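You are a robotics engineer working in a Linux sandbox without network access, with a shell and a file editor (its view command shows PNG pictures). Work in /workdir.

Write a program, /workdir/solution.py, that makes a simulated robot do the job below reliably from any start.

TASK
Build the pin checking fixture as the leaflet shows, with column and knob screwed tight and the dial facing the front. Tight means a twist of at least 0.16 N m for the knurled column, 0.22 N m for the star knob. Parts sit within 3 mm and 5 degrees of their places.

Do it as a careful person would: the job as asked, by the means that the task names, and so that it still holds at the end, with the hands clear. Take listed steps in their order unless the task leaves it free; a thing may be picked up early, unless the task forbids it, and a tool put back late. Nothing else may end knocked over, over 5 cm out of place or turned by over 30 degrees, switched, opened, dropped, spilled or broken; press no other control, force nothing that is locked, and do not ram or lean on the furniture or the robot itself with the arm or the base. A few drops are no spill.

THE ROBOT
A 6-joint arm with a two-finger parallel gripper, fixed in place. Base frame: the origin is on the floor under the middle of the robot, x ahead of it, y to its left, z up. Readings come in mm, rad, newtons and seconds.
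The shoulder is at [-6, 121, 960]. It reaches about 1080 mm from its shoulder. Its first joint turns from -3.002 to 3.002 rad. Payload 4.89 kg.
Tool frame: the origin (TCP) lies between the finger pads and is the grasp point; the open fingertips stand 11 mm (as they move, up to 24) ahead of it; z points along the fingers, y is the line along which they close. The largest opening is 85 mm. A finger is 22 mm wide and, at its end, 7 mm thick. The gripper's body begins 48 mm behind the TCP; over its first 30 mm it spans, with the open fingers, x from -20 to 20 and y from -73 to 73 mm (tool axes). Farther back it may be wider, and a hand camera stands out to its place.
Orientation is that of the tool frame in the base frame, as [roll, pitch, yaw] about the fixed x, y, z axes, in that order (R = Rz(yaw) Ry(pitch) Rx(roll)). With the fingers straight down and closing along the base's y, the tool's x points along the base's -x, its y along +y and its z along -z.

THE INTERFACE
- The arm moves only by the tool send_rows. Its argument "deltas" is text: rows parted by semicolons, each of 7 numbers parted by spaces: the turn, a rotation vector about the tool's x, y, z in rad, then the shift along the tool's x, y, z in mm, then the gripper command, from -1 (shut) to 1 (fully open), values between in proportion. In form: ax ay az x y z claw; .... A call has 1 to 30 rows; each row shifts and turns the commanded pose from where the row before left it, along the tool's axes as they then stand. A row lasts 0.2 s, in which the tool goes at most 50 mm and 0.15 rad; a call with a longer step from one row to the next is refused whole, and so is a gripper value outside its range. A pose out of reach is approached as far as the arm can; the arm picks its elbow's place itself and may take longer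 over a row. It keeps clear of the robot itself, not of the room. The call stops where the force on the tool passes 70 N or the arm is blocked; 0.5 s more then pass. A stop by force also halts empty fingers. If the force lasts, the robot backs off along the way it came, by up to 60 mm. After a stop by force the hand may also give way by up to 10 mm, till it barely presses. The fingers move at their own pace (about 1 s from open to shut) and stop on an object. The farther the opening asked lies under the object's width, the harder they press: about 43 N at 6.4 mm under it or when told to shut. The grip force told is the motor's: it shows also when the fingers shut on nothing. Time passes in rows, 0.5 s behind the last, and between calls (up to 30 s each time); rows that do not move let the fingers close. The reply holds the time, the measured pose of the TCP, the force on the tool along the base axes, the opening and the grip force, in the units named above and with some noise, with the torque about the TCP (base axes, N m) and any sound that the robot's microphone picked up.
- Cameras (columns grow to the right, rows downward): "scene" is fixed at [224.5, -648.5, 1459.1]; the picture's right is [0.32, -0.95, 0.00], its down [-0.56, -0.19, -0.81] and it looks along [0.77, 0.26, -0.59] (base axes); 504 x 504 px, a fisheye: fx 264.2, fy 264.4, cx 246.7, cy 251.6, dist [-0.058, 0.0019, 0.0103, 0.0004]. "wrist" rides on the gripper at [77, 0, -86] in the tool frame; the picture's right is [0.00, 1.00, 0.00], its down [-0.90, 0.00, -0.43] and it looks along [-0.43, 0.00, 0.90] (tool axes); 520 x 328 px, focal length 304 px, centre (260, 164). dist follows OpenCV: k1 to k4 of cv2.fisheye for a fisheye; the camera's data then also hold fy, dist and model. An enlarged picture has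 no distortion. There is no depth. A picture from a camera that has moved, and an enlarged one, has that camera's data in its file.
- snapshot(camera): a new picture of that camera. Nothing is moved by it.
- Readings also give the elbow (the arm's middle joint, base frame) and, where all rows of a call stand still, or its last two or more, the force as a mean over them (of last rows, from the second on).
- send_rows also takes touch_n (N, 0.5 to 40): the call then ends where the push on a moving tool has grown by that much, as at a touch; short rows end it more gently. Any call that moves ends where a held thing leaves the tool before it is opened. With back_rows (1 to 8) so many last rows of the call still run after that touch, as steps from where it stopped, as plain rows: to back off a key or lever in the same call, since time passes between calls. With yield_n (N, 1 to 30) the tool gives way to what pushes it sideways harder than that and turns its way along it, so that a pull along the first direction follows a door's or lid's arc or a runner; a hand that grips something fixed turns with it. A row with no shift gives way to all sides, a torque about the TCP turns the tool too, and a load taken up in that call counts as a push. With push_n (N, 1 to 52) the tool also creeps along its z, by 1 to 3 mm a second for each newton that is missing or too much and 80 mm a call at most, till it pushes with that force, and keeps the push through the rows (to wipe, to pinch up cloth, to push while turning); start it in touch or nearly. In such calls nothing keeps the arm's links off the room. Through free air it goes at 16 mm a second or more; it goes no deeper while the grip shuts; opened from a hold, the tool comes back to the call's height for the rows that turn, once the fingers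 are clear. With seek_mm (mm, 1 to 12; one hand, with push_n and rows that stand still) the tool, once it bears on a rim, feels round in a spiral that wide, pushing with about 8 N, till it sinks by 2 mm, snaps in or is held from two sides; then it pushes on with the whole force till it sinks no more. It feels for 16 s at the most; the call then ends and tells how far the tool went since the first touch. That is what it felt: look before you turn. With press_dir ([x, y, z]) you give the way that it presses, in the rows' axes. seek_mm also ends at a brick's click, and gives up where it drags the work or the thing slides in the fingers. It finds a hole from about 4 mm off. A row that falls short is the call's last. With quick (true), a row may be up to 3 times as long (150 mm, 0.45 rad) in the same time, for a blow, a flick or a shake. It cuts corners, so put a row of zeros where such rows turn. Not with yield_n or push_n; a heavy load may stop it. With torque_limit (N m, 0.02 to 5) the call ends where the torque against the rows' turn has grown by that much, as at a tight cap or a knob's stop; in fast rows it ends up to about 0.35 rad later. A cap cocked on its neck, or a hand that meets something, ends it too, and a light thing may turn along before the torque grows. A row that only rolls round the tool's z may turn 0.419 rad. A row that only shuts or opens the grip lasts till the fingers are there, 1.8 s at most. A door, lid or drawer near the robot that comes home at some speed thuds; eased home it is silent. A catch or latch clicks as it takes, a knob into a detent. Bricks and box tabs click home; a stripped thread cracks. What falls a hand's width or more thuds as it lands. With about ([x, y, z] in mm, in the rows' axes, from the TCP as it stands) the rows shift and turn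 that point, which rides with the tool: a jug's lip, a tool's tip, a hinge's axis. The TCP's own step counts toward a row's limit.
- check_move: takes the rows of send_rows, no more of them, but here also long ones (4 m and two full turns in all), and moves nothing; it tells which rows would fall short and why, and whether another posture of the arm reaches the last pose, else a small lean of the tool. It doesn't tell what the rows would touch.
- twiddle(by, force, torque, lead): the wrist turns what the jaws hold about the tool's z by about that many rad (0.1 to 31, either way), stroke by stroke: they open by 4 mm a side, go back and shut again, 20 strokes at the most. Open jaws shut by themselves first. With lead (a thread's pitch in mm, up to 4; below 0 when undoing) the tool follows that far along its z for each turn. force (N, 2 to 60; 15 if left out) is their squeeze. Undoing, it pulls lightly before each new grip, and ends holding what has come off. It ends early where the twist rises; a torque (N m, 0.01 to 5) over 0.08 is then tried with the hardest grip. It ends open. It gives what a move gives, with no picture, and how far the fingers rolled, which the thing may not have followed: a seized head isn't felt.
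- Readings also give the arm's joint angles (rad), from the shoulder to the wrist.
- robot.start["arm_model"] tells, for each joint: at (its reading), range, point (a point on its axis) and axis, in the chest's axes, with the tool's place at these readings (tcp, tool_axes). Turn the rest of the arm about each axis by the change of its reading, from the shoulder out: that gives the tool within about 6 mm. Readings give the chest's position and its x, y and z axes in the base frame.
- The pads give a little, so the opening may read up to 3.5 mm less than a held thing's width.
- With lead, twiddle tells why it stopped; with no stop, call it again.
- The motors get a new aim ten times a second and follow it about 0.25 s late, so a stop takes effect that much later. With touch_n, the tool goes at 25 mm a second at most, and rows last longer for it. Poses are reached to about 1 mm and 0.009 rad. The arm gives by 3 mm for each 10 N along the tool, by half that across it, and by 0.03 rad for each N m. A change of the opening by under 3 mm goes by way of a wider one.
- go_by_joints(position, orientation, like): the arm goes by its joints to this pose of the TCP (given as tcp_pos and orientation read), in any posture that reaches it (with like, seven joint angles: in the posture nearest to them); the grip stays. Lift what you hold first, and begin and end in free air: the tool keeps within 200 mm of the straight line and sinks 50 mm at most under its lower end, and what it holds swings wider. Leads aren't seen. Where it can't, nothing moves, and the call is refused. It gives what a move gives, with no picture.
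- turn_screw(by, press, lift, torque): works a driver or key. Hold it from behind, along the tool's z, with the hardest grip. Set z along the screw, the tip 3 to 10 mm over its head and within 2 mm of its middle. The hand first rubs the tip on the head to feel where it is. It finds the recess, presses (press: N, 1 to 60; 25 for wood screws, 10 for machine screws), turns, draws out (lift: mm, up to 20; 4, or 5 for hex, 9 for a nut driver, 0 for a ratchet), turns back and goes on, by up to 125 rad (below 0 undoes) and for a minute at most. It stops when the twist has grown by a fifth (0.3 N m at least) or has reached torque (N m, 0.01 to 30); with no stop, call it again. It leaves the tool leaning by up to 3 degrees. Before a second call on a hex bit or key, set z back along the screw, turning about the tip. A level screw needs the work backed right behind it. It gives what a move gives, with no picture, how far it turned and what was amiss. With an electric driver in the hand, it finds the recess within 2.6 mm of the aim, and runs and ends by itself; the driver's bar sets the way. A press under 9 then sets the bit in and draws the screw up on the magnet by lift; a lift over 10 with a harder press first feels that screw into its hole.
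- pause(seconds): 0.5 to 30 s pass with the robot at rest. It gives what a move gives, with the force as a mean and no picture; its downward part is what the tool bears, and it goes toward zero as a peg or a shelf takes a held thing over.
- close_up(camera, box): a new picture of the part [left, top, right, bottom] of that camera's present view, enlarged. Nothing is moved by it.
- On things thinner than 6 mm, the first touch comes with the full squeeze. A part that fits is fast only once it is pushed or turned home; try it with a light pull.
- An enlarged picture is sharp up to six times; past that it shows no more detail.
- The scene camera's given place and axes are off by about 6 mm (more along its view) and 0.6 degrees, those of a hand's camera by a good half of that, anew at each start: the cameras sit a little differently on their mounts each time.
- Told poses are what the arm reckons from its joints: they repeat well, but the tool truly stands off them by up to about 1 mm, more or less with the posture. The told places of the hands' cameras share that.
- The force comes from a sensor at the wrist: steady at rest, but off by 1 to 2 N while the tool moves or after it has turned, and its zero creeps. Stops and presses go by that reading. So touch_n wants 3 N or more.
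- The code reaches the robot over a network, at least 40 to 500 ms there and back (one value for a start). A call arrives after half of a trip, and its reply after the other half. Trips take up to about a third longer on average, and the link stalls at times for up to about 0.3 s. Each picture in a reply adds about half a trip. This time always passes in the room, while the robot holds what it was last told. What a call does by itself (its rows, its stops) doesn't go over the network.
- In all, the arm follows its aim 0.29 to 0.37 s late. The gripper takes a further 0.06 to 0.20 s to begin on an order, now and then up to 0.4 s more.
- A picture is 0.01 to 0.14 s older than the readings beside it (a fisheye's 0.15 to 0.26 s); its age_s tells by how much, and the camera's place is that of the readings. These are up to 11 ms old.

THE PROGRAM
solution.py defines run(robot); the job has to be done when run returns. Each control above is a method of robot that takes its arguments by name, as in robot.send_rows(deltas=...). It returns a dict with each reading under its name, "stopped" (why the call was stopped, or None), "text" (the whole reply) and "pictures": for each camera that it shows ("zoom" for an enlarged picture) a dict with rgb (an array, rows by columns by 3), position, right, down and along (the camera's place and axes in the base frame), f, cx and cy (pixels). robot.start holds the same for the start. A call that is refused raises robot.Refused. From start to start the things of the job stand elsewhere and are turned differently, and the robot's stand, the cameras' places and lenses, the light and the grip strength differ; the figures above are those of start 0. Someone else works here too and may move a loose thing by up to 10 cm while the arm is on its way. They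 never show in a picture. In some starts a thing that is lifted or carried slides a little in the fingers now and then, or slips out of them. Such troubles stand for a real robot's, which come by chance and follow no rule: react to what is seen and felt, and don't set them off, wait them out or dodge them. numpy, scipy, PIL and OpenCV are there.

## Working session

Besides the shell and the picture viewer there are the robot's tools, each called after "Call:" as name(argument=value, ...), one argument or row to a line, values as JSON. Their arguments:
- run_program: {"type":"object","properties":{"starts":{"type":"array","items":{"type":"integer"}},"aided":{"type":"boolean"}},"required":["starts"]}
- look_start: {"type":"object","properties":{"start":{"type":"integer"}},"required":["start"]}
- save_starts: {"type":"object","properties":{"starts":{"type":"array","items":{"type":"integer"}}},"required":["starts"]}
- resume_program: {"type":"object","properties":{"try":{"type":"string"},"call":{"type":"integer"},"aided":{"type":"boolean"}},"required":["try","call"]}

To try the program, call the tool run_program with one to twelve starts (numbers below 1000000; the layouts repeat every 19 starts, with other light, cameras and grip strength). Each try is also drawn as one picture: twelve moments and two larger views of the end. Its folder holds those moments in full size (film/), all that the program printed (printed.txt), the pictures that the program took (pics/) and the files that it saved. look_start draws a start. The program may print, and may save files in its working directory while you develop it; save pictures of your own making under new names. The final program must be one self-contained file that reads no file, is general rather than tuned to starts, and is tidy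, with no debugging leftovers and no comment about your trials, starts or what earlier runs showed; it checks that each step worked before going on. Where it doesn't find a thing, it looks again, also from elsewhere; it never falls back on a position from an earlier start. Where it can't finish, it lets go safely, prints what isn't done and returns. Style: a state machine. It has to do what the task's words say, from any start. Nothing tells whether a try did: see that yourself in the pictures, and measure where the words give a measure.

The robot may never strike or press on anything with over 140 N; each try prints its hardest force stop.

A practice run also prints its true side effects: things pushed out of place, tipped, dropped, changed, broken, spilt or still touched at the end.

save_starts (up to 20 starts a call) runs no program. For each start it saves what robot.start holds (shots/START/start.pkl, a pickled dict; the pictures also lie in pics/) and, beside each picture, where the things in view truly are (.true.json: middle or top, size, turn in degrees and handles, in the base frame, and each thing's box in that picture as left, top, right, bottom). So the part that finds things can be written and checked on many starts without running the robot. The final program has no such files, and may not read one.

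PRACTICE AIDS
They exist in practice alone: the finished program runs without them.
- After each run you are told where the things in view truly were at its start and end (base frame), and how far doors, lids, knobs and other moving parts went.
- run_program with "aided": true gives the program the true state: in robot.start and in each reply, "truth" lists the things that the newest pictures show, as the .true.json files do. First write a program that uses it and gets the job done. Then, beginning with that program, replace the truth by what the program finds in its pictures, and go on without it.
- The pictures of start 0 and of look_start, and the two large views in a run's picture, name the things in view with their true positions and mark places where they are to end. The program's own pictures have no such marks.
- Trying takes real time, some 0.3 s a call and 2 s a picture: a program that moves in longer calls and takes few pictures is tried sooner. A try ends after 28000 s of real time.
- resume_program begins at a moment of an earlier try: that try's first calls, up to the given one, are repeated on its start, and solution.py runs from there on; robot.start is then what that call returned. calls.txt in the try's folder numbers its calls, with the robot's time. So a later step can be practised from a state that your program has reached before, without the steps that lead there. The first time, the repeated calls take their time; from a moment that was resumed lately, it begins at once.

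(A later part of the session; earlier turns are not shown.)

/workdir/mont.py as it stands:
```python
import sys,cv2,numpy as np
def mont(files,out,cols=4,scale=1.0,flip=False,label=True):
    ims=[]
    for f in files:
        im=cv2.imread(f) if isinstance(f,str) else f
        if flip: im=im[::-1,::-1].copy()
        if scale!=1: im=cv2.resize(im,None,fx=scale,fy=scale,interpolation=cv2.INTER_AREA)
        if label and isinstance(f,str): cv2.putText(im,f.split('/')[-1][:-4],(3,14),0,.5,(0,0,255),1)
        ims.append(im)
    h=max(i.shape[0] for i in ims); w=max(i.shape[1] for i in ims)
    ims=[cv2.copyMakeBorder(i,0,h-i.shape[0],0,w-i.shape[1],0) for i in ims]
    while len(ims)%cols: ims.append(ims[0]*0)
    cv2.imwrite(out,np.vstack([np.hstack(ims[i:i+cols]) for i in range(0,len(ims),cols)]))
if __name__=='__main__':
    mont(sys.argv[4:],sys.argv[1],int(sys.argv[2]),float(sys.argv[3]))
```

```bash
cd /workdir && ls -la . src && cat src/a_geom.py
```

```text
.:
total 84
drwxr-xr-x  7 agent agent 4096 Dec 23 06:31 .
drwxr-xr-x 22 root  root  4096 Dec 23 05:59 ..
-rw-r--r--  1 agent agent 1381 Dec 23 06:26 colours.py
-rw-r--r--  1 agent agent  688 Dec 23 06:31 dev.py
-rw-r--r--  1 agent agent 4073 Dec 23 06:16 dev_fit.py
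-rw-r--r--  1 agent agent  965 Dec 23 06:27 grip_ov.py
-rw-r--r--  1 agent agent 3669 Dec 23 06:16 measure.py
-rw-r--r--  1 agent agent  805 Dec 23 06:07 mont.py
-rw-r--r--  1 agent agent 1842 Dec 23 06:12 motion_dev.py
-rw-r--r--  1 agent agent  767 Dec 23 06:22 ortho.py
drwxr-xr-x  2 agent agent 4096 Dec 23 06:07 pics
drwxr-xr-x 28 agent agent 4096 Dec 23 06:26 runs
drwxr-xr-x 21 agent agent 4096 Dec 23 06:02 shots
-rw-r--r--  1 agent agent  701 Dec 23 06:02 show_truth.py
-rw-r--r--  1 agent agent 2672 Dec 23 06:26 solution.py
drwxr-xr-x  2 agent agent 4096 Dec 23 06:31 src
-rw-r--r--  1 agent agent  507 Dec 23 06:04 st.py
drwxr-xr-x  3 agent agent 4096 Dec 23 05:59 start0
-rw-r--r--  1 agent agent 1285 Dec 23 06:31 t_survey.py
-rw-r--r--  1 agent agent  157 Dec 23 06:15 tri.py

src:
total 52
drwxr-xr-x 2 agent agent  4096 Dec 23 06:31 .
drwxr-xr-x 7 agent agent  4096 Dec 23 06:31 ..
-rw-r--r-- 1 agent agent  4702 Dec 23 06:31 a_geom.py
-rw-r--r-- 1 agent agent  7305 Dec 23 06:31 b_kinds.py
-rw-r--r-- 1 agent agent 16619 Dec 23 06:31 c_vision.py
-rw-r--r-- 1 agent agent  6258 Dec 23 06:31 d_world.py
import functools
import itertools
import math
from dataclasses import dataclass, field

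import cv2
import numpy as np
from scipy.spatial import ConvexHull
from scipy.spatial.transform import Rotation

BENCH = 740.0
UP = np.array([0.0, 0.0, 1.0])
DEGREE = math.pi / 180
QUARTER = math.pi / 2


# ---------------------------------------------------------------- poses and shapes (mm, rad)

def shift(x=0.0, y=0.0, z=0.0):
    pose = np.eye(4)
    pose[:3, 3] = x, y, z
    return pose


def turn(x=0.0, y=0.0, z=0.0):
    """The pose that turns by a rotation vector."""
    pose = np.eye(4)
    pose[:3, :3] = cv2.Rodrigues(np.array([x, y, z], float))[0]
    return pose


def inverse(pose):
    result = np.eye(4)
    result[:3, :3] = pose[:3, :3].T
    result[:3, 3] = -pose[:3, :3].T @ pose[:3, 3]
    return result


def apply(pose, points):
    return np.asarray(points, float) @ pose[:3, :3].T + pose[:3, 3]


def turn_vector(pose):
    return Rotation.from_matrix(pose[:3, :3]).as_rotvec()


def heading(pose):
    return math.atan2(pose[1, 0], pose[0, 0])


def wrap(angle):
    return (angle + math.pi) % (2 * math.pi) - math.pi


def norm(vector):
    return float(np.linalg.norm(vector))


def angle_between(a, b):
    return math.acos(np.clip(np.dot(a, b) / norm(a) / norm(b), -1, 1))


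def all_round(count):
    return [wrap(2 * math.pi * k / count) for k in range(count)]


def circle(radius, x=0.0, y=0.0, z=0.0):
    angles = np.array(all_round(32))
    return np.c_[x + radius * np.cos(angles), y + radius * np.sin(angles), np.full(len(angles), float(z))]


def rectangle(width, depth, x=0.0, y=0.0, z=0.0):
    return np.array([[x + i * width / 2, y + j * depth / 2, z] for i, j in ((-1, -1), (1, -1), (1, 1), (-1, 1))])


def box(width, depth, bottom, top, x=0.0, y=0.0):
    return np.vstack([rectangle(width, depth, x, y, bottom), rectangle(width, depth, x, y, top)])


def prism(width, profile):
    """A convex (y, z) profile drawn out along x."""
    return np.array([[x, y, z] for x in (-width / 2, width / 2) for y, z in profile], float)


def cylinder(radius, bottom, top, chamfers=(0, 0), x=0.0, y=0.0):
    rings = {(radius - chamfers[0], bottom), (radius, bottom + chamfers[0]),
             (radius, top - chamfers[1]), (radius - chamfers[1], top)}
    return np.vstack([circle(r, x, y, z) for r, z in sorted(rings)])


def skin(piece, spacing):
    """Points about `spacing` apart on the surface of a convex piece."""
    points = [piece]
    for a, b, c in piece[ConvexHull(piece).simplices]:
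        steps = math.ceil(max(norm(a - b), norm(b - c), norm(c - a)) / spacing * 1.5)
        i, j = np.triu_indices(steps + 1)
        points.append(a + np.outer(i / steps, b - a) + np.outer((steps - j) / steps, c - a))
    points = np.vstack(points)
    return points[np.unique(np.round(points / spacing), axis=0, return_index=True)[1]]


class Shape:
    """A union of convex pieces. `loops` are (points, normal) of rims and borders that show on its faces;
    `studs` are pieces whose outline shows against the others."""

    def __init__(self, pieces, loops=(), studs=()):
        self.groups = [list(pieces)] + [[stud] for stud in studs]
        self.pieces = list(pieces) + list(studs)
        self.loops = list(loops)
        self.points = np.vstack(self.pieces)
        self.low, self.high = self.points.min(0), self.points.max(0)
        self.middle = (self.low + self.high) / 2
        self.radius = np.linalg.norm(self.points - self.middle, axis=1).max()

    def planes(self):
        return [np.unique(ConvexHull(piece).equations.round(4), axis=0) for piece in self.pieces]

    def cloud(self):
        return np.vstack([skin(piece, 5) for piece in self.pieces])

    def distance(self, points):
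        """A lower bound of each point's distance from the shape; below zero inside."""
        return np.min([(points @ p[:, :3].T + p[:, 3]).max(1) for p in self.planes], axis=0)

    def covers(self, points, eye, margin):
        """Which points the shape, grown by the margin, hides from the eye."""
        rays = eye - points
        rays /= np.linalg.norm(rays, axis=1, keepdims=True)
        near = np.linalg.norm(np.cross(self.middle - points, rays), axis=1) < self.radius + margin
        hidden = np.zeros(len(points), bool)
        for planes in self.planes if near.any() else ():
            slope = rays[near] @ planes[:, :3].T + 1e-9
            crossing = (margin - points[near] @ planes[:, :3].T - planes[:, 3]) / slope
            enters = np.where(slope < 0, crossing, 1.5).max(1)
            hidden[near] |= enters < np.where(slope > 0, crossing, np.inf).min(1)
        return hidden
```

```bash
cd /workdir && cat src/b_kinds.py && cat src/c_vision.py
```

```text
# ---------------------------------------------------------------- the things of the job

@dataclass
class Grip:
    """A way to hold a part. The frame's y is the closing line and its z the usual way in."""
    frame: np.ndarray
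    width: float
    depth: float            # how far the fingertips usually pass the frame's origin
    patch: np.ndarray       # (x, z) points of the frame at which a pad can bear on the part
    leans: tuple = ()       # turns about the closing line with which the part may be fitted


@dataclass
class Kind:
    shape: Shape
    paint: str
    painted: list = None    # the pieces that bear the paint, if not all
    sides: int = 1          # how often it looks the same in a turn about its z; 0 if it is round
    rests: list = field(default_factory=lambda: [np.eye(4)])   # poses on a flat top, the usual one first
    grips: list = ()
    entry: float = 0.0      # the way from first touch at the fixture to its seat


DOWN = turn(y=math.pi)
LAID = turn(x=-QUARTER)


def on_top(*loops):
    return [(loop, UP) for loop in loops]


def resting(shape, attitude):
    return shift(z=-apply(attitude, shape.points)[:, 2].min()) @ attitude


def side_grips(bottom, top, tips, width, headings=all_round(24), breadth=0.0, leans=(0,)):
    """Grips from above on upright faces that run from bottom to top, with the fingertips at height `tips`."""
    middle = (bottom + top) / 2
    patch = np.array(list(itertools.product(np.linspace(-breadth / 2, breadth / 2, 5 if breadth else 1),
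                                            np.linspace(bottom - middle, top - middle, 17))))
    return [Grip(shift(z=middle) @ turn(z=angle) @ DOWN, width, middle - tips, patch, leans) for angle in headings]


def loose_part(shape, paint, grips, entry, attitudes, **more):
    return Kind(shape, paint, rests=[resting(shape, a) for a in attitudes], grips=grips, entry=entry, **more)


def make_kinds():
    upright, flipped = np.eye(4), turn(x=math.pi)
    along, across = (0, math.pi), (QUARTER, -QUARTER)

    def toppled(degrees):
        return turn(x=-degrees * DEGREE)

    base = Shape([box(147, 141, 0, 8), box(150, 144, 8, 24)],
                 on_top(circle(6.2, 0, 52, 24), circle(4.25, -33, -38, 24), rectangle(150, 0, 0, -12, 24),
                        rectangle(13.2, 37, 17, -38, 24), rectangle(13.2, 37, -17, -38, 24)),
                 [cylinder(4, 24, 38, (0, 1), y=20)])
    block = Shape([box(220, 60, 0, 26), box(66, 60, 26, 54, 77)],
                  on_top(circle(4.5, 76, 0, 54), circle(6.5, 10, 0, 26), circle(4.5, -35, 0, 26)))
    cradle = Shape([box(70, 50, 0, 5.5), box(8, 36, 5.5, 20, 18), box(8, 36, 5.5, 20, -18)])
    board = prism(420, [(-96, 0), (-93, 0), (40, 265), (37, 265)])
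    vee = Shape([prism(12, [(0, 0), (s * 18, 0), (s * 18, 26), (s * 7.2, 26), (0, 18.8)]) for s in (-1, 1)])
    stop = Shape([cylinder(4, 0, 11, (0.8, 0)), cylinder(7.5, 11, 49, (1, 1.1))])
    pin = Shape([cylinder(6, -24, 24, (0.8, 0.8))])
    column = Shape([cylinder(13, 0, 30), cylinder(7, 30, 69, (0, 3)), cylinder(4, 69, 86, (0, 1))])
    rod = Shape([cylinder(6, 0, 85, (1, 1))])
    sleeve = Shape([cylinder(12, 0, 20, (0.5, 0.5))])
    arm = Shape([box(27.8, 116.8, 0, 13.8)],
                on_top(circle(6.2, 0, -45, 13.8), circle(7.2, 0, 13.2, 13.8), circle(6.4, 0, 45.3, 13.8)))
    washer = Shape([cylinder(13, 0, 9, (0.4, 0.4))])
    knob = Shape([cylinder(11, 0, 11), cylinder(16.4, 11, 25, (0, 2.6))]
                 + [cylinder(6, 11, 25, (0, 2.6), 13.7 * math.cos(a), 13.7 * math.sin(a)) for a in all_round(6)])
    bush = Shape([cylinder(6, 0, 12, (0.8, 0)), cylinder(10, 12, 22, (0.5, 0.5))])

    facing = turn(x=QUARTER)
    face = apply(facing, cylinder(25.3, 11.9, 12))
    dial = Shape([apply(facing, cylinder(26, -8, 7)), apply(facing, cylinder(28, 7, 12, (0, 0.5))),
                  cylinder(6, -31.5, -25), cylinder(4, -54.5, -25, (1.5, 0)), cylinder(2, -78, -54, (1.2, 0)),
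                  cylinder(4, 25, 37, (0, 0.5))], [(apply(facing, circle(25.3, z=12)), np.array([0, -1, 0]))])
    bezel = np.c_[np.zeros(11), np.linspace(-2.5, 2.5, 11)]
    dial_grips = [Grip(facing @ shift(z=9.5) @ turn(z=angle) @ DOWN, 56, depth, bezel)
                  for angle in all_round(24) for depth in (10, 3)]

    return {
        'base': Kind(base, 'slate', [box(150, 84, 8, 24, y=30)]),
        'block': Kind(block, 'wood'),
        'cradle': Kind(cradle, 'wood', sides=2),
        'leaflet': Kind(Shape([board, box(420, 190, 0, 2)]), 'white', [board]),
        'vee': loose_part(vee, 'dark', side_grips(0, 22, 9, 12, across, 30) + side_grips(0, 26, 9, 36, along, 10),
                          6, [upright, turn(y=QUARTER), LAID, flipped], sides=2),
        'stop': loose_part(stop, 'yellow', side_grips(12, 48, 32.5, 15), 11, [upright, LAID, flipped],
                           painted=stop.pieces[1:], sides=0),
        'pin': loose_part(pin, 'steel', [], 3, [LAID], sides=0),
        'column': loose_part(column, 'steel', side_grips(0, 30, 17, 26) + side_grips(31, 66, 36, 14), 0,
                             [upright, toppled(96)], sides=0),
        'rod': loose_part(rod, 'steel', side_grips(1, 84, 52, 12), 16, [upright, LAID], sides=0),
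        'sleeve': loose_part(sleeve, 'red', side_grips(0.5, 19.5, 4, 24), 39, [upright, LAID], sides=0),
        'arm': loose_part(arm, 'blue', side_grips(0, 14, 2.5, 28, across, 40), 19, [upright, turn(y=QUARTER)]),
        'washer': loose_part(washer, 'dark', side_grips(0.5, 8.5, 1.5, 26), 5, [upright, LAID], sides=0),
        'knob': loose_part(knob, 'dark', side_grips(11, 22.5, 10, 35.5, all_round(6), 14), 0,
                           [upright, toppled(60), flipped], sides=6),
        'bush': loose_part(bush, 'yellow', side_grips(12.5, 21.5, 13.5, 20), 12, [upright, toppled(70), flipped],
                           sides=0),
        'dial': loose_part(dial, 'white', dial_grips, 22, [LAID, facing], painted=[face]),
    }


KINDS = make_kinds()


@dataclass(eq=False)
class Thing:
    name: str
    kind: Kind
    seat: np.ndarray = None     # where it belongs, in the frame of the fixture's base
    pose: np.ndarray = None     # where it is; None while that isn't known
    fitted: bool = False

    @property
    def body(self):
        return self.kind.shape, self.pose

    @property
    def middle(self):
        return apply(self.pose, self.kind.shape.middle)


def finger_reach(width):
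    """How far the fingertips stand ahead of the TCP at an opening."""
    return math.sqrt(57.5 ** 2 - (width / 2 - 5.5) ** 2) - 33


@functools.lru_cache(maxsize=None)
def hand(width):
    """The gripper at a whole number of mm of opening, in the tool frame: its fingers, and all behind them."""
    y, z = width / 2, finger_reach(width)
    fingers, rest = [], []
    for s in (-1, 1):
        fingers += [box(22, 7.5, z - 38, z, y=s * (y + 3.75)), box(16, 14.5, z - 34, z - 6, y=s * (y + 7.25))]
        rest += [prism(28, [(s * y, z - 33), (s * (y + 15), z - 31), (s * (y + 33), z - 40), (s * y, z - 50)]),
                 prism(40, [(s * y, z - 42), (s * (y + 33), z - 42), (s * 70, z - 90), (s * 66, -95), (s * 8, -80)])]
    rest += [box(40, 60, -80, -48), cylinder(40, -200, -78), box(22, 24, -120, -76, -47), box(38, 28, -116, -76, 83)]
    return Shape(fingers), Shape(rest)


# ---------------------------------------------------------------- seeing

class Camera:
    """What has been learnt of the wrist camera: how it truly sits on its mount, and how it shows the bench."""

    def __init__(self):
        self.correction = np.eye(4)
        self.bench_tint = None

    def learn_tint(self, views):
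        """The bench's tint is the commonest one among bright, warm pixels."""
        tints = np.vstack([view.tints[::4, ::4].reshape(-1, 3) for view in views])
        tints = tints[(tints[:, 1] > 0.1) & (tints[:, 1] < 0.34) & (tints[:, 2] > 4.5), :2]
        centre = np.median(tints, axis=0)
        for reach in (0.06, 0.04, 0.03):
            centre = tints[np.linalg.norm(tints - centre, axis=1) < reach].mean(0)
        self.bench_tint = centre


PAINTS = {   # from log red/green, log green/blue and log brightness, each less the bench's
    'bare': lambda a, b, v: (abs(a) < 0.045) & (b > -0.06) & (b < 0.085) & (v > -0.6),
    'slate': lambda a, b, v: (a < -0.115) & (a > -0.32) & (b > -0.36) & (v > -1.3),
    'wood': lambda a, b, v: (a > 0.06) & (b > 0.05) & (b < 0.62) & (a < b + 0.15),
    'white': lambda a, b, v: (b < -0.08) & (a > -0.14) & (v > -0.05),
    'steel': lambda a, b, v: (b < -0.05) & (a > -0.14) & (b > -0.3),
    'yellow': lambda a, b, v: b > 0.42 + np.maximum(a - 0.15, 0),
    'red': lambda a, b, v: (a > 0.25) & (a > b + 0.2),
    'blue': lambda a, b, v: (b < -0.38) & (a < -0.2),
    'dark': lambda a, b, v: (v < -0.75) & (abs(a + 0.06) < 0.16) & (abs(b + 0.13) < 0.2),
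}


class View:
    """A picture of the wrist camera. `hand` lists the gripper's bodies as they stood when it was taken."""

    def __init__(self, camera, picture, hand_bodies):
        self.camera, self.hand = camera, hand_bodies
        self.image = cv2.GaussianBlur(picture['rgb'].astype(np.float32), (0, 0), 0.7)
        self.size = np.array(self.image.shape[1::-1])
        self.focal = picture['f']
        self.centre = np.array([picture['cx'], picture['cy']]) - 0.5
        self.told = shift(*picture['position'])
        axes = np.c_[picture['right'], picture['down'], picture['along']]
        self.told[:3, :3] = Rotation.from_matrix(axes).as_matrix()

    @property
    def pose(self):
        return self.told @ self.camera.correction

    @property
    def eye(self):
        return self.pose[:3, 3]

    def tints(self):
        smooth = cv2.GaussianBlur(self.image, (0, 0), 0.8) + 8
        red, green, blue = np.log(smooth).transpose(2, 0, 1)
        return np.dstack([red - green, green - blue, np.log(smooth.mean(2))])

    def paints(self):
        a, b = (self.tints[..., :2] - self.camera.bench_tint).transpose(2, 0, 1)
        brightness = self.tints[..., 2]
        bench = (abs(a) < 0.03) & (abs(b) < 0.04)
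        level = np.percentile(brightness[bench], 60) if bench.mean() > 0.03 else np.percentile(brightness, 90)
        return {name: test(a, b, brightness - level) for name, test in PAINTS.items()}

    def project(self, points):
        local = apply(inverse(self.pose), points)
        return self.centre + self.focal * local[..., :2] / np.maximum(local[..., 2:], 1)

    def at_height(self, pixels, height):
        """Where the pixels' rays meet a level plane."""
        slopes = (np.asarray(pixels, float) - self.centre) / self.focal
        rays = np.concatenate([slopes, np.ones_like(slopes[..., :1])], -1) @ self.pose[:3, :3].T
        return self.eye + rays * (height - self.eye[2]) / np.minimum(rays[..., 2:], -1e-3)

    def shows(self, pixels, border=3):
        return ((pixels > border) & (pixels < self.size - 1 - border)).all(-1)

    def painted(self, paint, pixels):
        columns, rows = np.clip(np.round(pixels), 0, self.size - 1).astype(int).T
        return self.paints[paint][rows, columns]

    def hides(self, points, bodies):
        """Which points lie behind the hand or behind one of the bodies."""
        hidden = np.zeros(len(points), bool)
        for margin, group in ((0.6, self.hand), (0.2, bodies)):
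            for shape, pose in group:
                local = inverse(pose)
                hidden |= shape.covers(apply(local, points), apply(local, self.eye), margin)
        return hidden

    def silhouette(self, pieces, pose):
        mask = np.zeros(self.image.shape[:2], np.uint8)
        for piece in pieces:
            corners = cv2.convexHull(np.clip(self.project(apply(pose, piece)), -9999, 9999).astype(np.float32))
            cv2.fillConvexPoly(mask, np.round(corners * 8).astype(np.int32), 1, shift=3)
        return mask.view(bool)


def pace(corners, pixels, step):
    """Points every few pixels along a closed line, with the line's normals in the picture."""
    sides = np.roll(pixels, -1, 0) - pixels
    lengths = np.maximum(np.hypot(*sides.T), 1e-6)
    marks = np.r_[0, np.cumsum(lengths)]
    places = np.arange(step / 2, marks[-1], max(step, marks[-1] / 2000))
    i = np.searchsorted(marks, places) - 1
    share = ((places - marks[i]) / lengths[i])[:, None]
    return corners[i] + share * (np.roll(corners, -1, 0) - corners)[i], sides[i, ::-1] * [1, -1] / lengths[i, None]


def outline(pieces, pose, view, step):
    """Points on the outline of a union of pieces, with outward normals in the picture."""
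    hulls = []
    for piece in pieces:
        corners = apply(pose, piece)
        pixels = view.project(corners)
        order = cv2.convexHull(pixels.astype(np.float32), returnPoints=False)[:, 0]
        hulls.append((corners[order], pixels[order]))
    found = []
    for k, hull in enumerate(hulls):
        points, normals = pace(*hull, step)
        beside = view.project(points) + normals
        free = np.ones(len(points), bool)
        for _, pixels in hulls[:k] + hulls[k + 1:]:
            outward = (np.roll(pixels, -1, 0) - pixels)[:, ::-1] * [1, -1]
            free &= (beside @ outward.T > (pixels * outward).sum(1)).any(1)
        found.append((points[free], normals[free]))
    return [np.vstack(column) for column in zip(*found)]


class Edges:
    """The edges that a body should show in a view, and the picture's contrast across each of them."""

    def __init__(self, view, body, others, reach):
        shape, pose = body
        self.scale = view.focal / norm(apply(pose, shape.middle) - view.eye)
        self.reach = float(np.clip(math.ceil(reach * self.scale), 3, 90))
        step = np.clip(shape.radius * self.scale / 25, 2, 6)
        found = [outline(group, pose, view, step) for group in shape.groups]
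        for points, normal in shape.loops:
            corners = apply(pose, points)
            if angle_between(view.eye - corners.mean(0), pose[:3, :3] @ normal) < 70 * DEGREE:
                points, normals = pace(corners, view.project(corners), step)
                open_to_view = ~shape.covers(apply(inverse(pose), points), apply(inverse(pose), view.eye), -0.1)
                found.append((points[open_to_view], normals[open_to_view]))
        points, normals = (np.vstack(column) for column in zip(*found))
        seen = view.shows(view.project(points))
        seen[seen] = ~view.hides(points[seen], others)
        self.view, self.share_seen = view, seen.mean() if len(seen) else 0.0
        self.points, self.normals = points[seen], normals[seen]
        self.offsets = np.arange(-self.reach, self.reach + 0.1, 0.5)

    def contrast(self):
        offsets = np.arange(-self.reach - 1, self.reach + 1.1, 0.5)
        lines = self.view.project(self.points)[:, None] + offsets[:, None] * self.normals[:, None]
        tangents = self.normals[:, None, ::-1] * [1, -1]
        colours = sum(cv2.remap(self.view.image, (lines + k * tangents).astype(np.float32), None, cv2.INTER_LINEAR,
                                borderMode=cv2.BORDER_REPLICATE) for k in (-1.2, 0, 1.2)) / 3
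        return np.linalg.norm(colours[:, 4:] - colours[:, :-4], axis=2) / 2

    def peaks(self):
        """The strength, from 0 to 1, of each crest of the contrast; 0 beside the crests."""
        c = self.contrast
        crest = np.pad((c[:, 1:-1] >= c[:, 2:]) & (c[:, 1:-1] > c[:, :-2]), ((0, 0), (1, 1)))
        return crest * np.clip((c - 2) / (c + 3), 0, 1)

    def nearest(self):
        """For each point, the offset in pixels of its likeliest edge, and that edge's strength."""
        k = (self.peaks * np.exp(-(self.offsets / self.reach) ** 2)).argmax(1).clip(1, len(self.offsets) - 2)
        rows = np.arange(len(k))
        before, peak, after = (self.contrast[rows, k + i] for i in (-1, 0, 1))
        vertex = 0.25 * (before - after) / np.minimum(before - 2 * peak + after, -1e-3)
        return self.offsets[k] + vertex.clip(-0.5, 0.5), self.peaks[rows, k]

    def slopes(self, frame):
        """Pixels across each edge for small shifts along, and turns about, the axes of a frame."""
        camera = self.view.pose
        local = apply(inverse(camera), self.points)
        pull = np.c_[self.normals, -(self.normals * local[:, :2]).sum(1) / local[:, 2]] * self.view.focal / local[:, 2:]
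        pull = pull @ camera[:3, :3].T @ frame[:3, :3]
        return np.c_[pull, np.cross(apply(inverse(frame), self.points), pull)]


def edges_of(bodies, views, others, reach):
    edges = [Edges(view, body, list(others) + [b for b in bodies if b is not body], reach)
             for view in views for body in bodies
             if view.shows(view.project(apply(body[1], body[0].middle)), -body[0].radius * view.focal / 150)]
    return [e for e in edges if len(e.points) > 4]


def robust_step(slopes, edges, spread, so_far):
    """The change of the unknowns that best brings the edges onto those of the picture."""
    offsets, strength = (np.concatenate(column) for column in zip(*(e.nearest() for e in edges)))
    step = np.zeros(len(spread))
    for tolerance in (2, 1.3, 0.9, 0.7):
        weights = strength / (1 + ((slopes @ step - offsets) / tolerance) ** 2) / 8
        stiffness = slopes.T @ (slopes * weights[:, None]) + np.diag(spread ** -2.0)
        step = np.linalg.solve(stiffness, slopes.T @ (weights * offsets) - so_far / spread ** 2)
    return step


def best_jump(slopes, edges, spread):
    """The change, out of a grid over the spread, that brings most edges near an edge of the picture."""
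    reach = np.abs(slopes).mean(0) * spread
    counts = np.ceil(reach / 0.7) * (reach > 0.3)
    while np.prod(2 * counts + 1) > 3000:
        counts[counts.argmax()] -= 1
    jumps = np.stack(np.meshgrid(*(np.linspace(-s, s, int(2 * n + 1)) * (n > 0) for s, n in zip(spread, counts))), -1)
    jumps = jumps.reshape(-1, len(spread))
    blur = max(1.0, (reach / np.maximum(counts, 1)).max())
    score, first = np.zeros(len(jumps)), 0
    for e in edges:
        size = 2 * round(blur) + 1
        strength = cv2.blur(cv2.dilate(e.peaks.astype(np.float32), np.ones((1, size))), (size, 1))
        places = np.round((jumps @ slopes[first:first + len(strength)].T + e.reach) * 2).astype(int)
        score += strength[np.arange(len(strength)), places.clip(0, len(e.offsets) - 1)].sum(1)
        first += len(strength)
    return jumps[(score * (1 - 0.02 * ((jumps / spread) ** 2).sum(1))).argmax()]


@dataclass
class Match:
    pose: np.ndarray
    support: float = 0.0    # the share of its visible edges that the pictures bear out
    seen: float = 0.0       # the largest share of its edges that any of the pictures could show


def support(bodies, views, others):
    edges = edges_of(bodies, views, others, 0)
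    if not edges:
        return 0.0, 0.0
    hits = [(abs(offset) < max(1.3, 0.35 * e.scale)) * np.minimum(strength / 0.4, 1)
            for e in edges for offset, strength in [e.nearest()]]
    return float(np.concatenate(hits).mean()), max(e.share_seen for e in edges)


def match(shape, pose, views, others, spread, frame=None, riders=()):
    """Fits a shape to the edges in the views. `spread` bounds the search: shifts along and turns about the axes
    of `frame` (level axes at the shape's middle, if none is given). `riders` are bodies that move with it."""
    frame = shift(*apply(pose, shape.middle)) if frame is None else frame
    spread = np.maximum(np.array(spread, float), 1e-5)
    lever = np.r_[np.ones(3), np.full(3, shape.radius)]
    change = np.zeros(6)

    def moved():
        motion = frame @ shift(*change[:3]) @ turn(*change[3:]) @ inverse(frame)
        return [(s, motion @ p) for s, p in [(shape, pose), *riders]]

    for share in (1, 0.35, 0, 0, 0):
        edges = edges_of(moved(), views, others, max(norm(spread * lever) * share, 0.6))
        if not edges:
            return Match(pose)
        slopes = np.vstack([e.slopes(frame) for e in edges])
        change += best_jump(slopes, edges, spread * share) if share else robust_step(slopes, edges, spread, change)
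    return Match(moved()[0][1], *support(moved(), views, others))


def level(distance, degrees=0.0, height=0.0):
    """The spread of a thing that stays level."""
    return distance, distance, height, 0, 0, degrees * DEGREE


def calibrate(camera, thing, views, others):
    """Finds how the camera truly sits, and with it the thing's pose, from views of it from all round."""
    spread = np.array([3, 3, 0.05, 0.001, 0.001, 0.05] + [3] * 3 + [0.006] * 3)
    change, pose, correction = np.zeros(12), thing.pose, camera.correction
    for reach in (9, 6, 4, 2.5, 1.5, 1, 0, 0):
        edges = edges_of([thing.body], views, others, reach)
        slopes = np.vstack([np.c_[e.slopes(thing.pose), -e.slopes(e.view.pose)] for e in edges])
        change += robust_step(slopes, edges, spread, change)
        thing.pose = pose @ shift(*change[:3]) @ turn(*change[3:6])
        camera.correction = correction @ shift(*change[6:9]) @ turn(*change[9:])
    return support([thing.body], views, others)[0]


def paint_share(kind, pose, views, others):
    """The share of a kind's outline that has its paint just inside."""
    inside = []
    for view in views:
        points, normals = outline(kind.painted or kind.shape.pieces, pose, view, 3)
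        pixels = view.project(points) - normals * max(2.5, 1.5 * view.focal / norm(pose[:3, 3] - view.eye))
        seen = view.shows(pixels)
        seen[seen] = ~view.hides(points[seen], others)
        inside += list(view.painted(kind.paint, pixels[seen]))
    return float(np.mean(inside)) if inside else 0.0


def blobs(view, paint, others):
    """Masks of the patches of a paint. Steel and black patches count only where no known body explains them."""
    mask = view.paints[paint].copy()
    if paint in ('steel', 'dark', 'white'):
        for shape, pose in view.hand:
            mask &= ~cv2.dilate(view.silhouette(shape.pieces, pose).view(np.uint8), np.ones((7, 7))).view(bool)
    if paint == 'steel':
        for shape, pose in others:
            mask &= ~cv2.dilate(view.silhouette(shape.pieces, pose).view(np.uint8), np.ones((7, 7))).view(bool)
    mask = cv2.morphologyEx(mask.view(np.uint8), cv2.MORPH_OPEN, np.ones((2, 2)))
    mask = cv2.morphologyEx(mask, cv2.MORPH_CLOSE, np.ones((9, 9) if paint == 'steel' else (3, 3)))
    for contour in cv2.findContours(mask, cv2.RETR_EXTERNAL, cv2.CHAIN_APPROX_SIMPLE)[0]:
        if cv2.contourArea(contour) > 25:
            yield cv2.drawContours(np.zeros_like(mask), [contour], 0, 1, -1).view(bool)


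def guesses(kind, rest, height, view, blob):
    """The poses of a kind, resting at a height, that best cover a blob; with how well each does."""
    pieces = kind.painted or kind.shape.pieces
    corners = apply(rest, np.vstack(pieces))
    middle = (corners.min(0) + corners.max(0)) / 2
    target = np.argwhere(blob).mean(0)[::-1]
    standing = abs(rest[2, 2]) > 0.99
    count = 1 if standing and kind.sides == 0 else 36 // (kind.sides if standing else 1)
    area, found = blob.sum(), []
    for k in range(count):
        attitude = turn(z=k * 10 * DEGREE)
        pose = shift(*view.at_height(target, height + middle[2])) @ attitude @ shift(*-middle) @ rest
        mask = view.silhouette(pieces, pose)
        covered = np.count_nonzero(mask)
        if not 0.2 < area / max(covered, 1) < 3:
            if k > 1 and not found:
                break
            continue
        overlap = np.count_nonzero(mask & blob) / np.count_nonzero(mask | blob)
        whole = view.silhouette(kind.shape.pieces, pose) if kind.painted else mask
        found.append((overlap - 2 * view.paints['bare'][whole].mean() * bool(kind.painted), overlap, pose))
    return [(overlap, pose) for _, overlap, pose in sorted(found, key=lambda f: -f[0])[:4] if overlap > 0.25]
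```

```bash
cd /workdir && cat src/d_world.py && cat dev.py && cat t_survey.py && cat motion_dev.py
```

```text
# ---------------------------------------------------------------- what lies where

class World:
    """The things on the bench, and how they are found in pictures."""

    def __init__(self):
        def thing(name, kind, seat=None):
            return Thing(name, KINDS[kind], seat)

        self.base, self.block, self.cradle, self.leaflet = (thing(n, n) for n in ('base', 'block', 'cradle', 'leaflet'))
        self.parts = [
            thing('left vee block', 'vee', shift(-17, -38, 18)),
            thing('right vee block', 'vee', shift(17, -38, 18)),
            thing('end stop', 'stop', shift(-33, -38, 13)),
            thing('reference pin', 'pin', shift(0, -38, 45.3) @ turn(y=QUARTER)),
            thing('knurled column', 'column', shift(0, 20, 24)),
            thing('guide rod', 'rod', shift(0, 52, 8)),
            thing('height sleeve', 'sleeve', shift(0, 20, 54)),
            thing('gauge arm', 'arm', shift(0, 6.8, 74)),
            thing('thick washer', 'washer', shift(0, 20, 88)),
            thing('star knob', 'knob', shift(0, 20, 97)),
            thing('brass bush', 'bush', shift(0, -38, 76)),
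            thing('dial gauge', 'dial', shift(0, -38, 129.5)),
        ]
        self.things = [self.base, self.block, self.cradle, self.leaflet] + self.parts
        self.holders = {'guide rod': (self.block, shift(-80, 0, 6)),
                        'reference pin': (self.cradle, shift(z=23.4) @ turn(y=QUARTER))}
        self.grid = np.stack(np.meshgrid(np.arange(200, 1200, 5.0), np.arange(-500, 900, 5.0), [BENCH],
                                         indexing='ij'), -1)[:, :, 0]
        self.bare = np.zeros(self.grid.shape[:2], bool)
        self.border = None

    def bodies(self, *without):
        return [thing.body for thing in self.things if thing.pose is not None and thing not in without]

    def map_bench(self, views):
        """Notes where the views show bare bench; the bench's border is drawn round that."""
        for view in views:
            pixels = view.project(self.grid)
            seen = view.shows(pixels)
            self.bare[seen] |= view.painted('bare', pixels[seen])
        solid = cv2.morphologyEx(self.bare.view(np.uint8), cv2.MORPH_OPEN, np.ones((7, 7)))
        _, labels, stats, _ = cv2.connectedComponentsWithStats(solid)
        top = labels == 1 + stats[1:, cv2.CC_STAT_AREA].argmax()
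        self.border = cv2.convexHull(self.grid[top][:, :2].astype(np.float32))

    def inside_border(self, point):
        """How far a point lies inside the bench's border."""
        return cv2.pointPolygonTest(self.border, (float(point[0]), float(point[1])), True)

    def heights_near(self, point, thing):
        """The heights of the flat tops near a point on which the thing could rest."""
        heights = {BENCH}
        for shape, pose in self.bodies(thing, self.leaflet) if thing.kind.grips else ():
            if shape.radius > 50 and shape.distance(apply(inverse(pose), [point]))[0] < 30:
                heights |= {round(apply(pose, piece)[:, 2].max()) for piece in shape.groups[0]}
        return heights

    def could_rest(self, thing, pose):
        """Whether the thing would be borne there, without lying inside another."""
        cloud = apply(pose, thing.kind.shape.cloud)
        foot = np.r_[apply(pose, thing.kind.shape.middle)[:2], cloud[:, 2].min()]
        borne = foot[2] < BENCH + 3 and self.inside_border(foot) > -10
        for shape, other in self.bodies(thing):
            local = inverse(other)
            if (shape.distance(apply(local, cloud)) < -4).mean() > 0.08:
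                return False
            borne |= shape.distance(apply(local, [foot]))[0] < 3
        return borne

    def judge(self, thing, pose, views, spread):
        """Fits the thing near a pose; the match's support is lessened where the paint is wrong."""
        others = self.bodies(thing)
        found = match(thing.kind.shape, pose, views, others, spread)
        if found.support > 0.4:
            enough = 0.25 if thing.kind.paint == 'steel' else 0.55
            found.support *= min(1.0, paint_share(thing.kind, found.pose, views, others) / enough)
        return found

    def candidates(self, thing, views, rests):
        """Poses that the thing's paint suggests in the views, the likeliest first."""
        found = []
        if thing.name in self.holders:
            holder, place = self.holders[thing.name]
            found += [(1.0, holder.pose @ place)] if holder.pose is not None else []
        others = self.bodies(thing)
        taken = [t.middle for t in self.things if t is not thing and t.pose is not None
                 and t.kind.paint == thing.kind.paint]
        for view in views:
            for blob in blobs(view, thing.kind.paint, others):
                pixel = np.argwhere(blob).mean(0)[::-1]
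                spot = view.at_height(pixel, BENCH + 10)
                if self.inside_border(spot) < -40 or any(
                        norm(view.project(middle) - pixel) < 6 * view.focal / norm(spot - view.eye) for middle in taken):
                    continue
                for rest, height in itertools.product(rests, self.heights_near(spot, thing)):
                    found += [g for g in guesses(thing.kind, rest, height, view, blob)]
        return [pose for _, pose in sorted(found, key=lambda f: -f[0])]

    def search(self, thing, views, rests):
        """Looks for a thing anywhere in the views, and notes its pose if it is there."""
        shape, best, tried = thing.kind.shape, Match(None), []
        spread = level(4 + shape.radius / 7, 9)
        for pose in self.candidates(thing, views, rests):
            marks = apply(pose, [shape.low, shape.high])
            if any(abs(marks - old).max() < 4 for old in tried):
                continue
            tried.append(marks)
            found = self.judge(thing, pose, views, spread)
            held = thing.name in self.holders and len(tried) == 1
            if found.support > best.support and found.seen > 0.35 and (held or self.could_rest(thing, found.pose)):
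                best = found
            if best.support > 0.9 or len(tried) >= 24:
                break
        if best.support > 0.6:
            thing.pose = best.pose
        return best
import glob,pickle,time,sys,os
for f in sorted(glob.glob('/workdir/src/[a-y]_*.py')): exec(compile(open(f).read(),f,'exec'))
from mont import mont
np.set_printoptions(precision=2,suppress=True,linewidth=170)
def sv(s): return pickle.load(open(f'/workdir/runs/{"007" if s<10 else "008"}_start{s}/survey.pkl','rb'))
def mkview(cam,p,w=85):
    T=shift(*p['tcp']); T[:3,:3]=p['R']; v=View(cam,p,[(s,T) for s in hand(round(p.get('w',w)))]); v.rgb=p['rgb']; return v
def draw(v,bodies,im=None,col=(0,255,0)):
    im=v.rgb[:,:,::-1].copy() if im is None else im
    for e in edges_of(bodies,[v],[],0):
        for a in np.round(v.project(e.points)).astype(int): im[a[1],a[0]]=col
    return im
from dev import *
from multiprocessing import Pool
def one(s):
    pics=sv(s); cam=Camera(); views=[mkview(cam,p) for p in pics]; cam.learn_tint(views); w=World(); w.map_bench(views)
    truth={(t['name'],tuple(t['centre'])):t for p in pics for t in p['truth']}; out=[]; t0=time.time()
    order=[w.base,w.block,w.cradle]+sorted(w.parts,key=lambda t:(t.kind.paint=='steel',-t.kind.shape.radius))
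    for t in order:
        m=w.search(t,views,t.kind.rests[:1])
        c=[x for x in truth.values() if x['name'].split()[-1]==t.name.split()[-1] and ('vee' in x['name'])==('vee' in t.name)]
        if m.pose is None: out.append('%s:none%s'%(t.name,'' if c else '(unseen)')); continue
        mid=apply(m.pose,t.kind.shape.middle); x=min(c,key=lambda x:norm(mid-x['centre'])) if c else None
        d=norm(mid-x['centre']) if c else -1
        dy=0
        if c and t.kind.sides and d<8: dy=abs(wrap((heading(m.pose)-x['yaw']*DEGREE)*t.kind.sides))/t.kind.sides/DEGREE
        if (not 0<=d<7) or m.support<.75 or dy>4: out.append('%s: s=%.2f seen=%.2f d=%.0f dy=%.0f'%(t.name,m.support,m.seen,d,dy))
    return '%d %.0fs '%(s,time.time()-t0)+' | '.join(out)
cv2.setNumThreads(1)
with Pool(2) as p:
    for r in p.imap(one,[int(a) for a in sys.argv[1:]] or range(19)): print(r,flush=True)
import numpy as np, cv2, pickle, time, json
from scipy.spatial.transform import Rotation as Rot
np.set_printoptions(precision=2,suppress=True)
def Rm(o): return Rot.from_euler('xyz',o).as_matrix()
def down(yaw,tilt=0):
    c,s=np.cos(yaw),np.sin(yaw)
    return np.array([[c,-s,0],[s,c,0],[0,0,1]])@np.diag([-1.,1,-1])@Rot.from_rotvec([0,-np.radians(tilt),0]).as_matrix()
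class Arm:
    def __init__(s,robot):
        s.r=robot; s.take(robot.start); s.g=1
    def take(s,r):
        s.last=r; s.p=np.array(r['tcp_pos'],float); s.R=Rm(r['orientation']); return r
    def move(s,p=None,R=None,g=None,step=45,astep=.14,still=0,**kw):
        R=s.R if R is None else R
        p=s.p if p is None else np.array(p,float)
        if g is not None: s.g=g
        rv=Rot.from_matrix(s.R.T@R).as_rotvec()
        n=int(max(1,np.ceil(np.linalg.norm(p-s.p)/step),np.ceil(np.linalg.norm(rv)/astep)))
        d=(p-s.p)/n; rows=[]; Rc=s.R
        for i in range(n):
            rows.append(' '.join('%.5f'%v for v in [*(rv/n),*(Rc.T@d),s.g])); Rc=Rc@Rot.from_rotvec(rv/n).as_matrix()
        rows+=['0 0 0 0 0 0 %f'%s.g]*still
        for i in range(0,len(rows),30):
            s.take(s.r.send_rows(deltas=';'.join(rows[i:i+30]),**kw))
            if s.last['stopped']: break
        return s.last
    def zoom(s,name,P,sz):
        cam=s.p+s.R@np.array([77,0,-86.]); d=s.R.T@(np.array(P)-cam)
        z=d@[-.43,0,.903]; u=260+304*d[1]/z; v=164+304*(d@[-.903,0,-.43])/z
        h=min(164,max(27.4,sz/2*304/z)); w=h*520/328
        u=np.clip(u,w,520-w); v=np.clip(v,h,328-h)
        r=s.r.close_up(camera='wrist',box=[u-w,v-h,u+w,v+h]); pic=r['pictures']['zoom']; pic['tcp']=s.p; pic['R']=s.R; pic['truth']=r.get('truth'); save(name,pic); return pic
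def save(name,pic): cv2.imwrite(name+'.png',pic['rgb'][:,:,::-1]); pickle.dump(pic,open(name+'.pkl','wb'))
```

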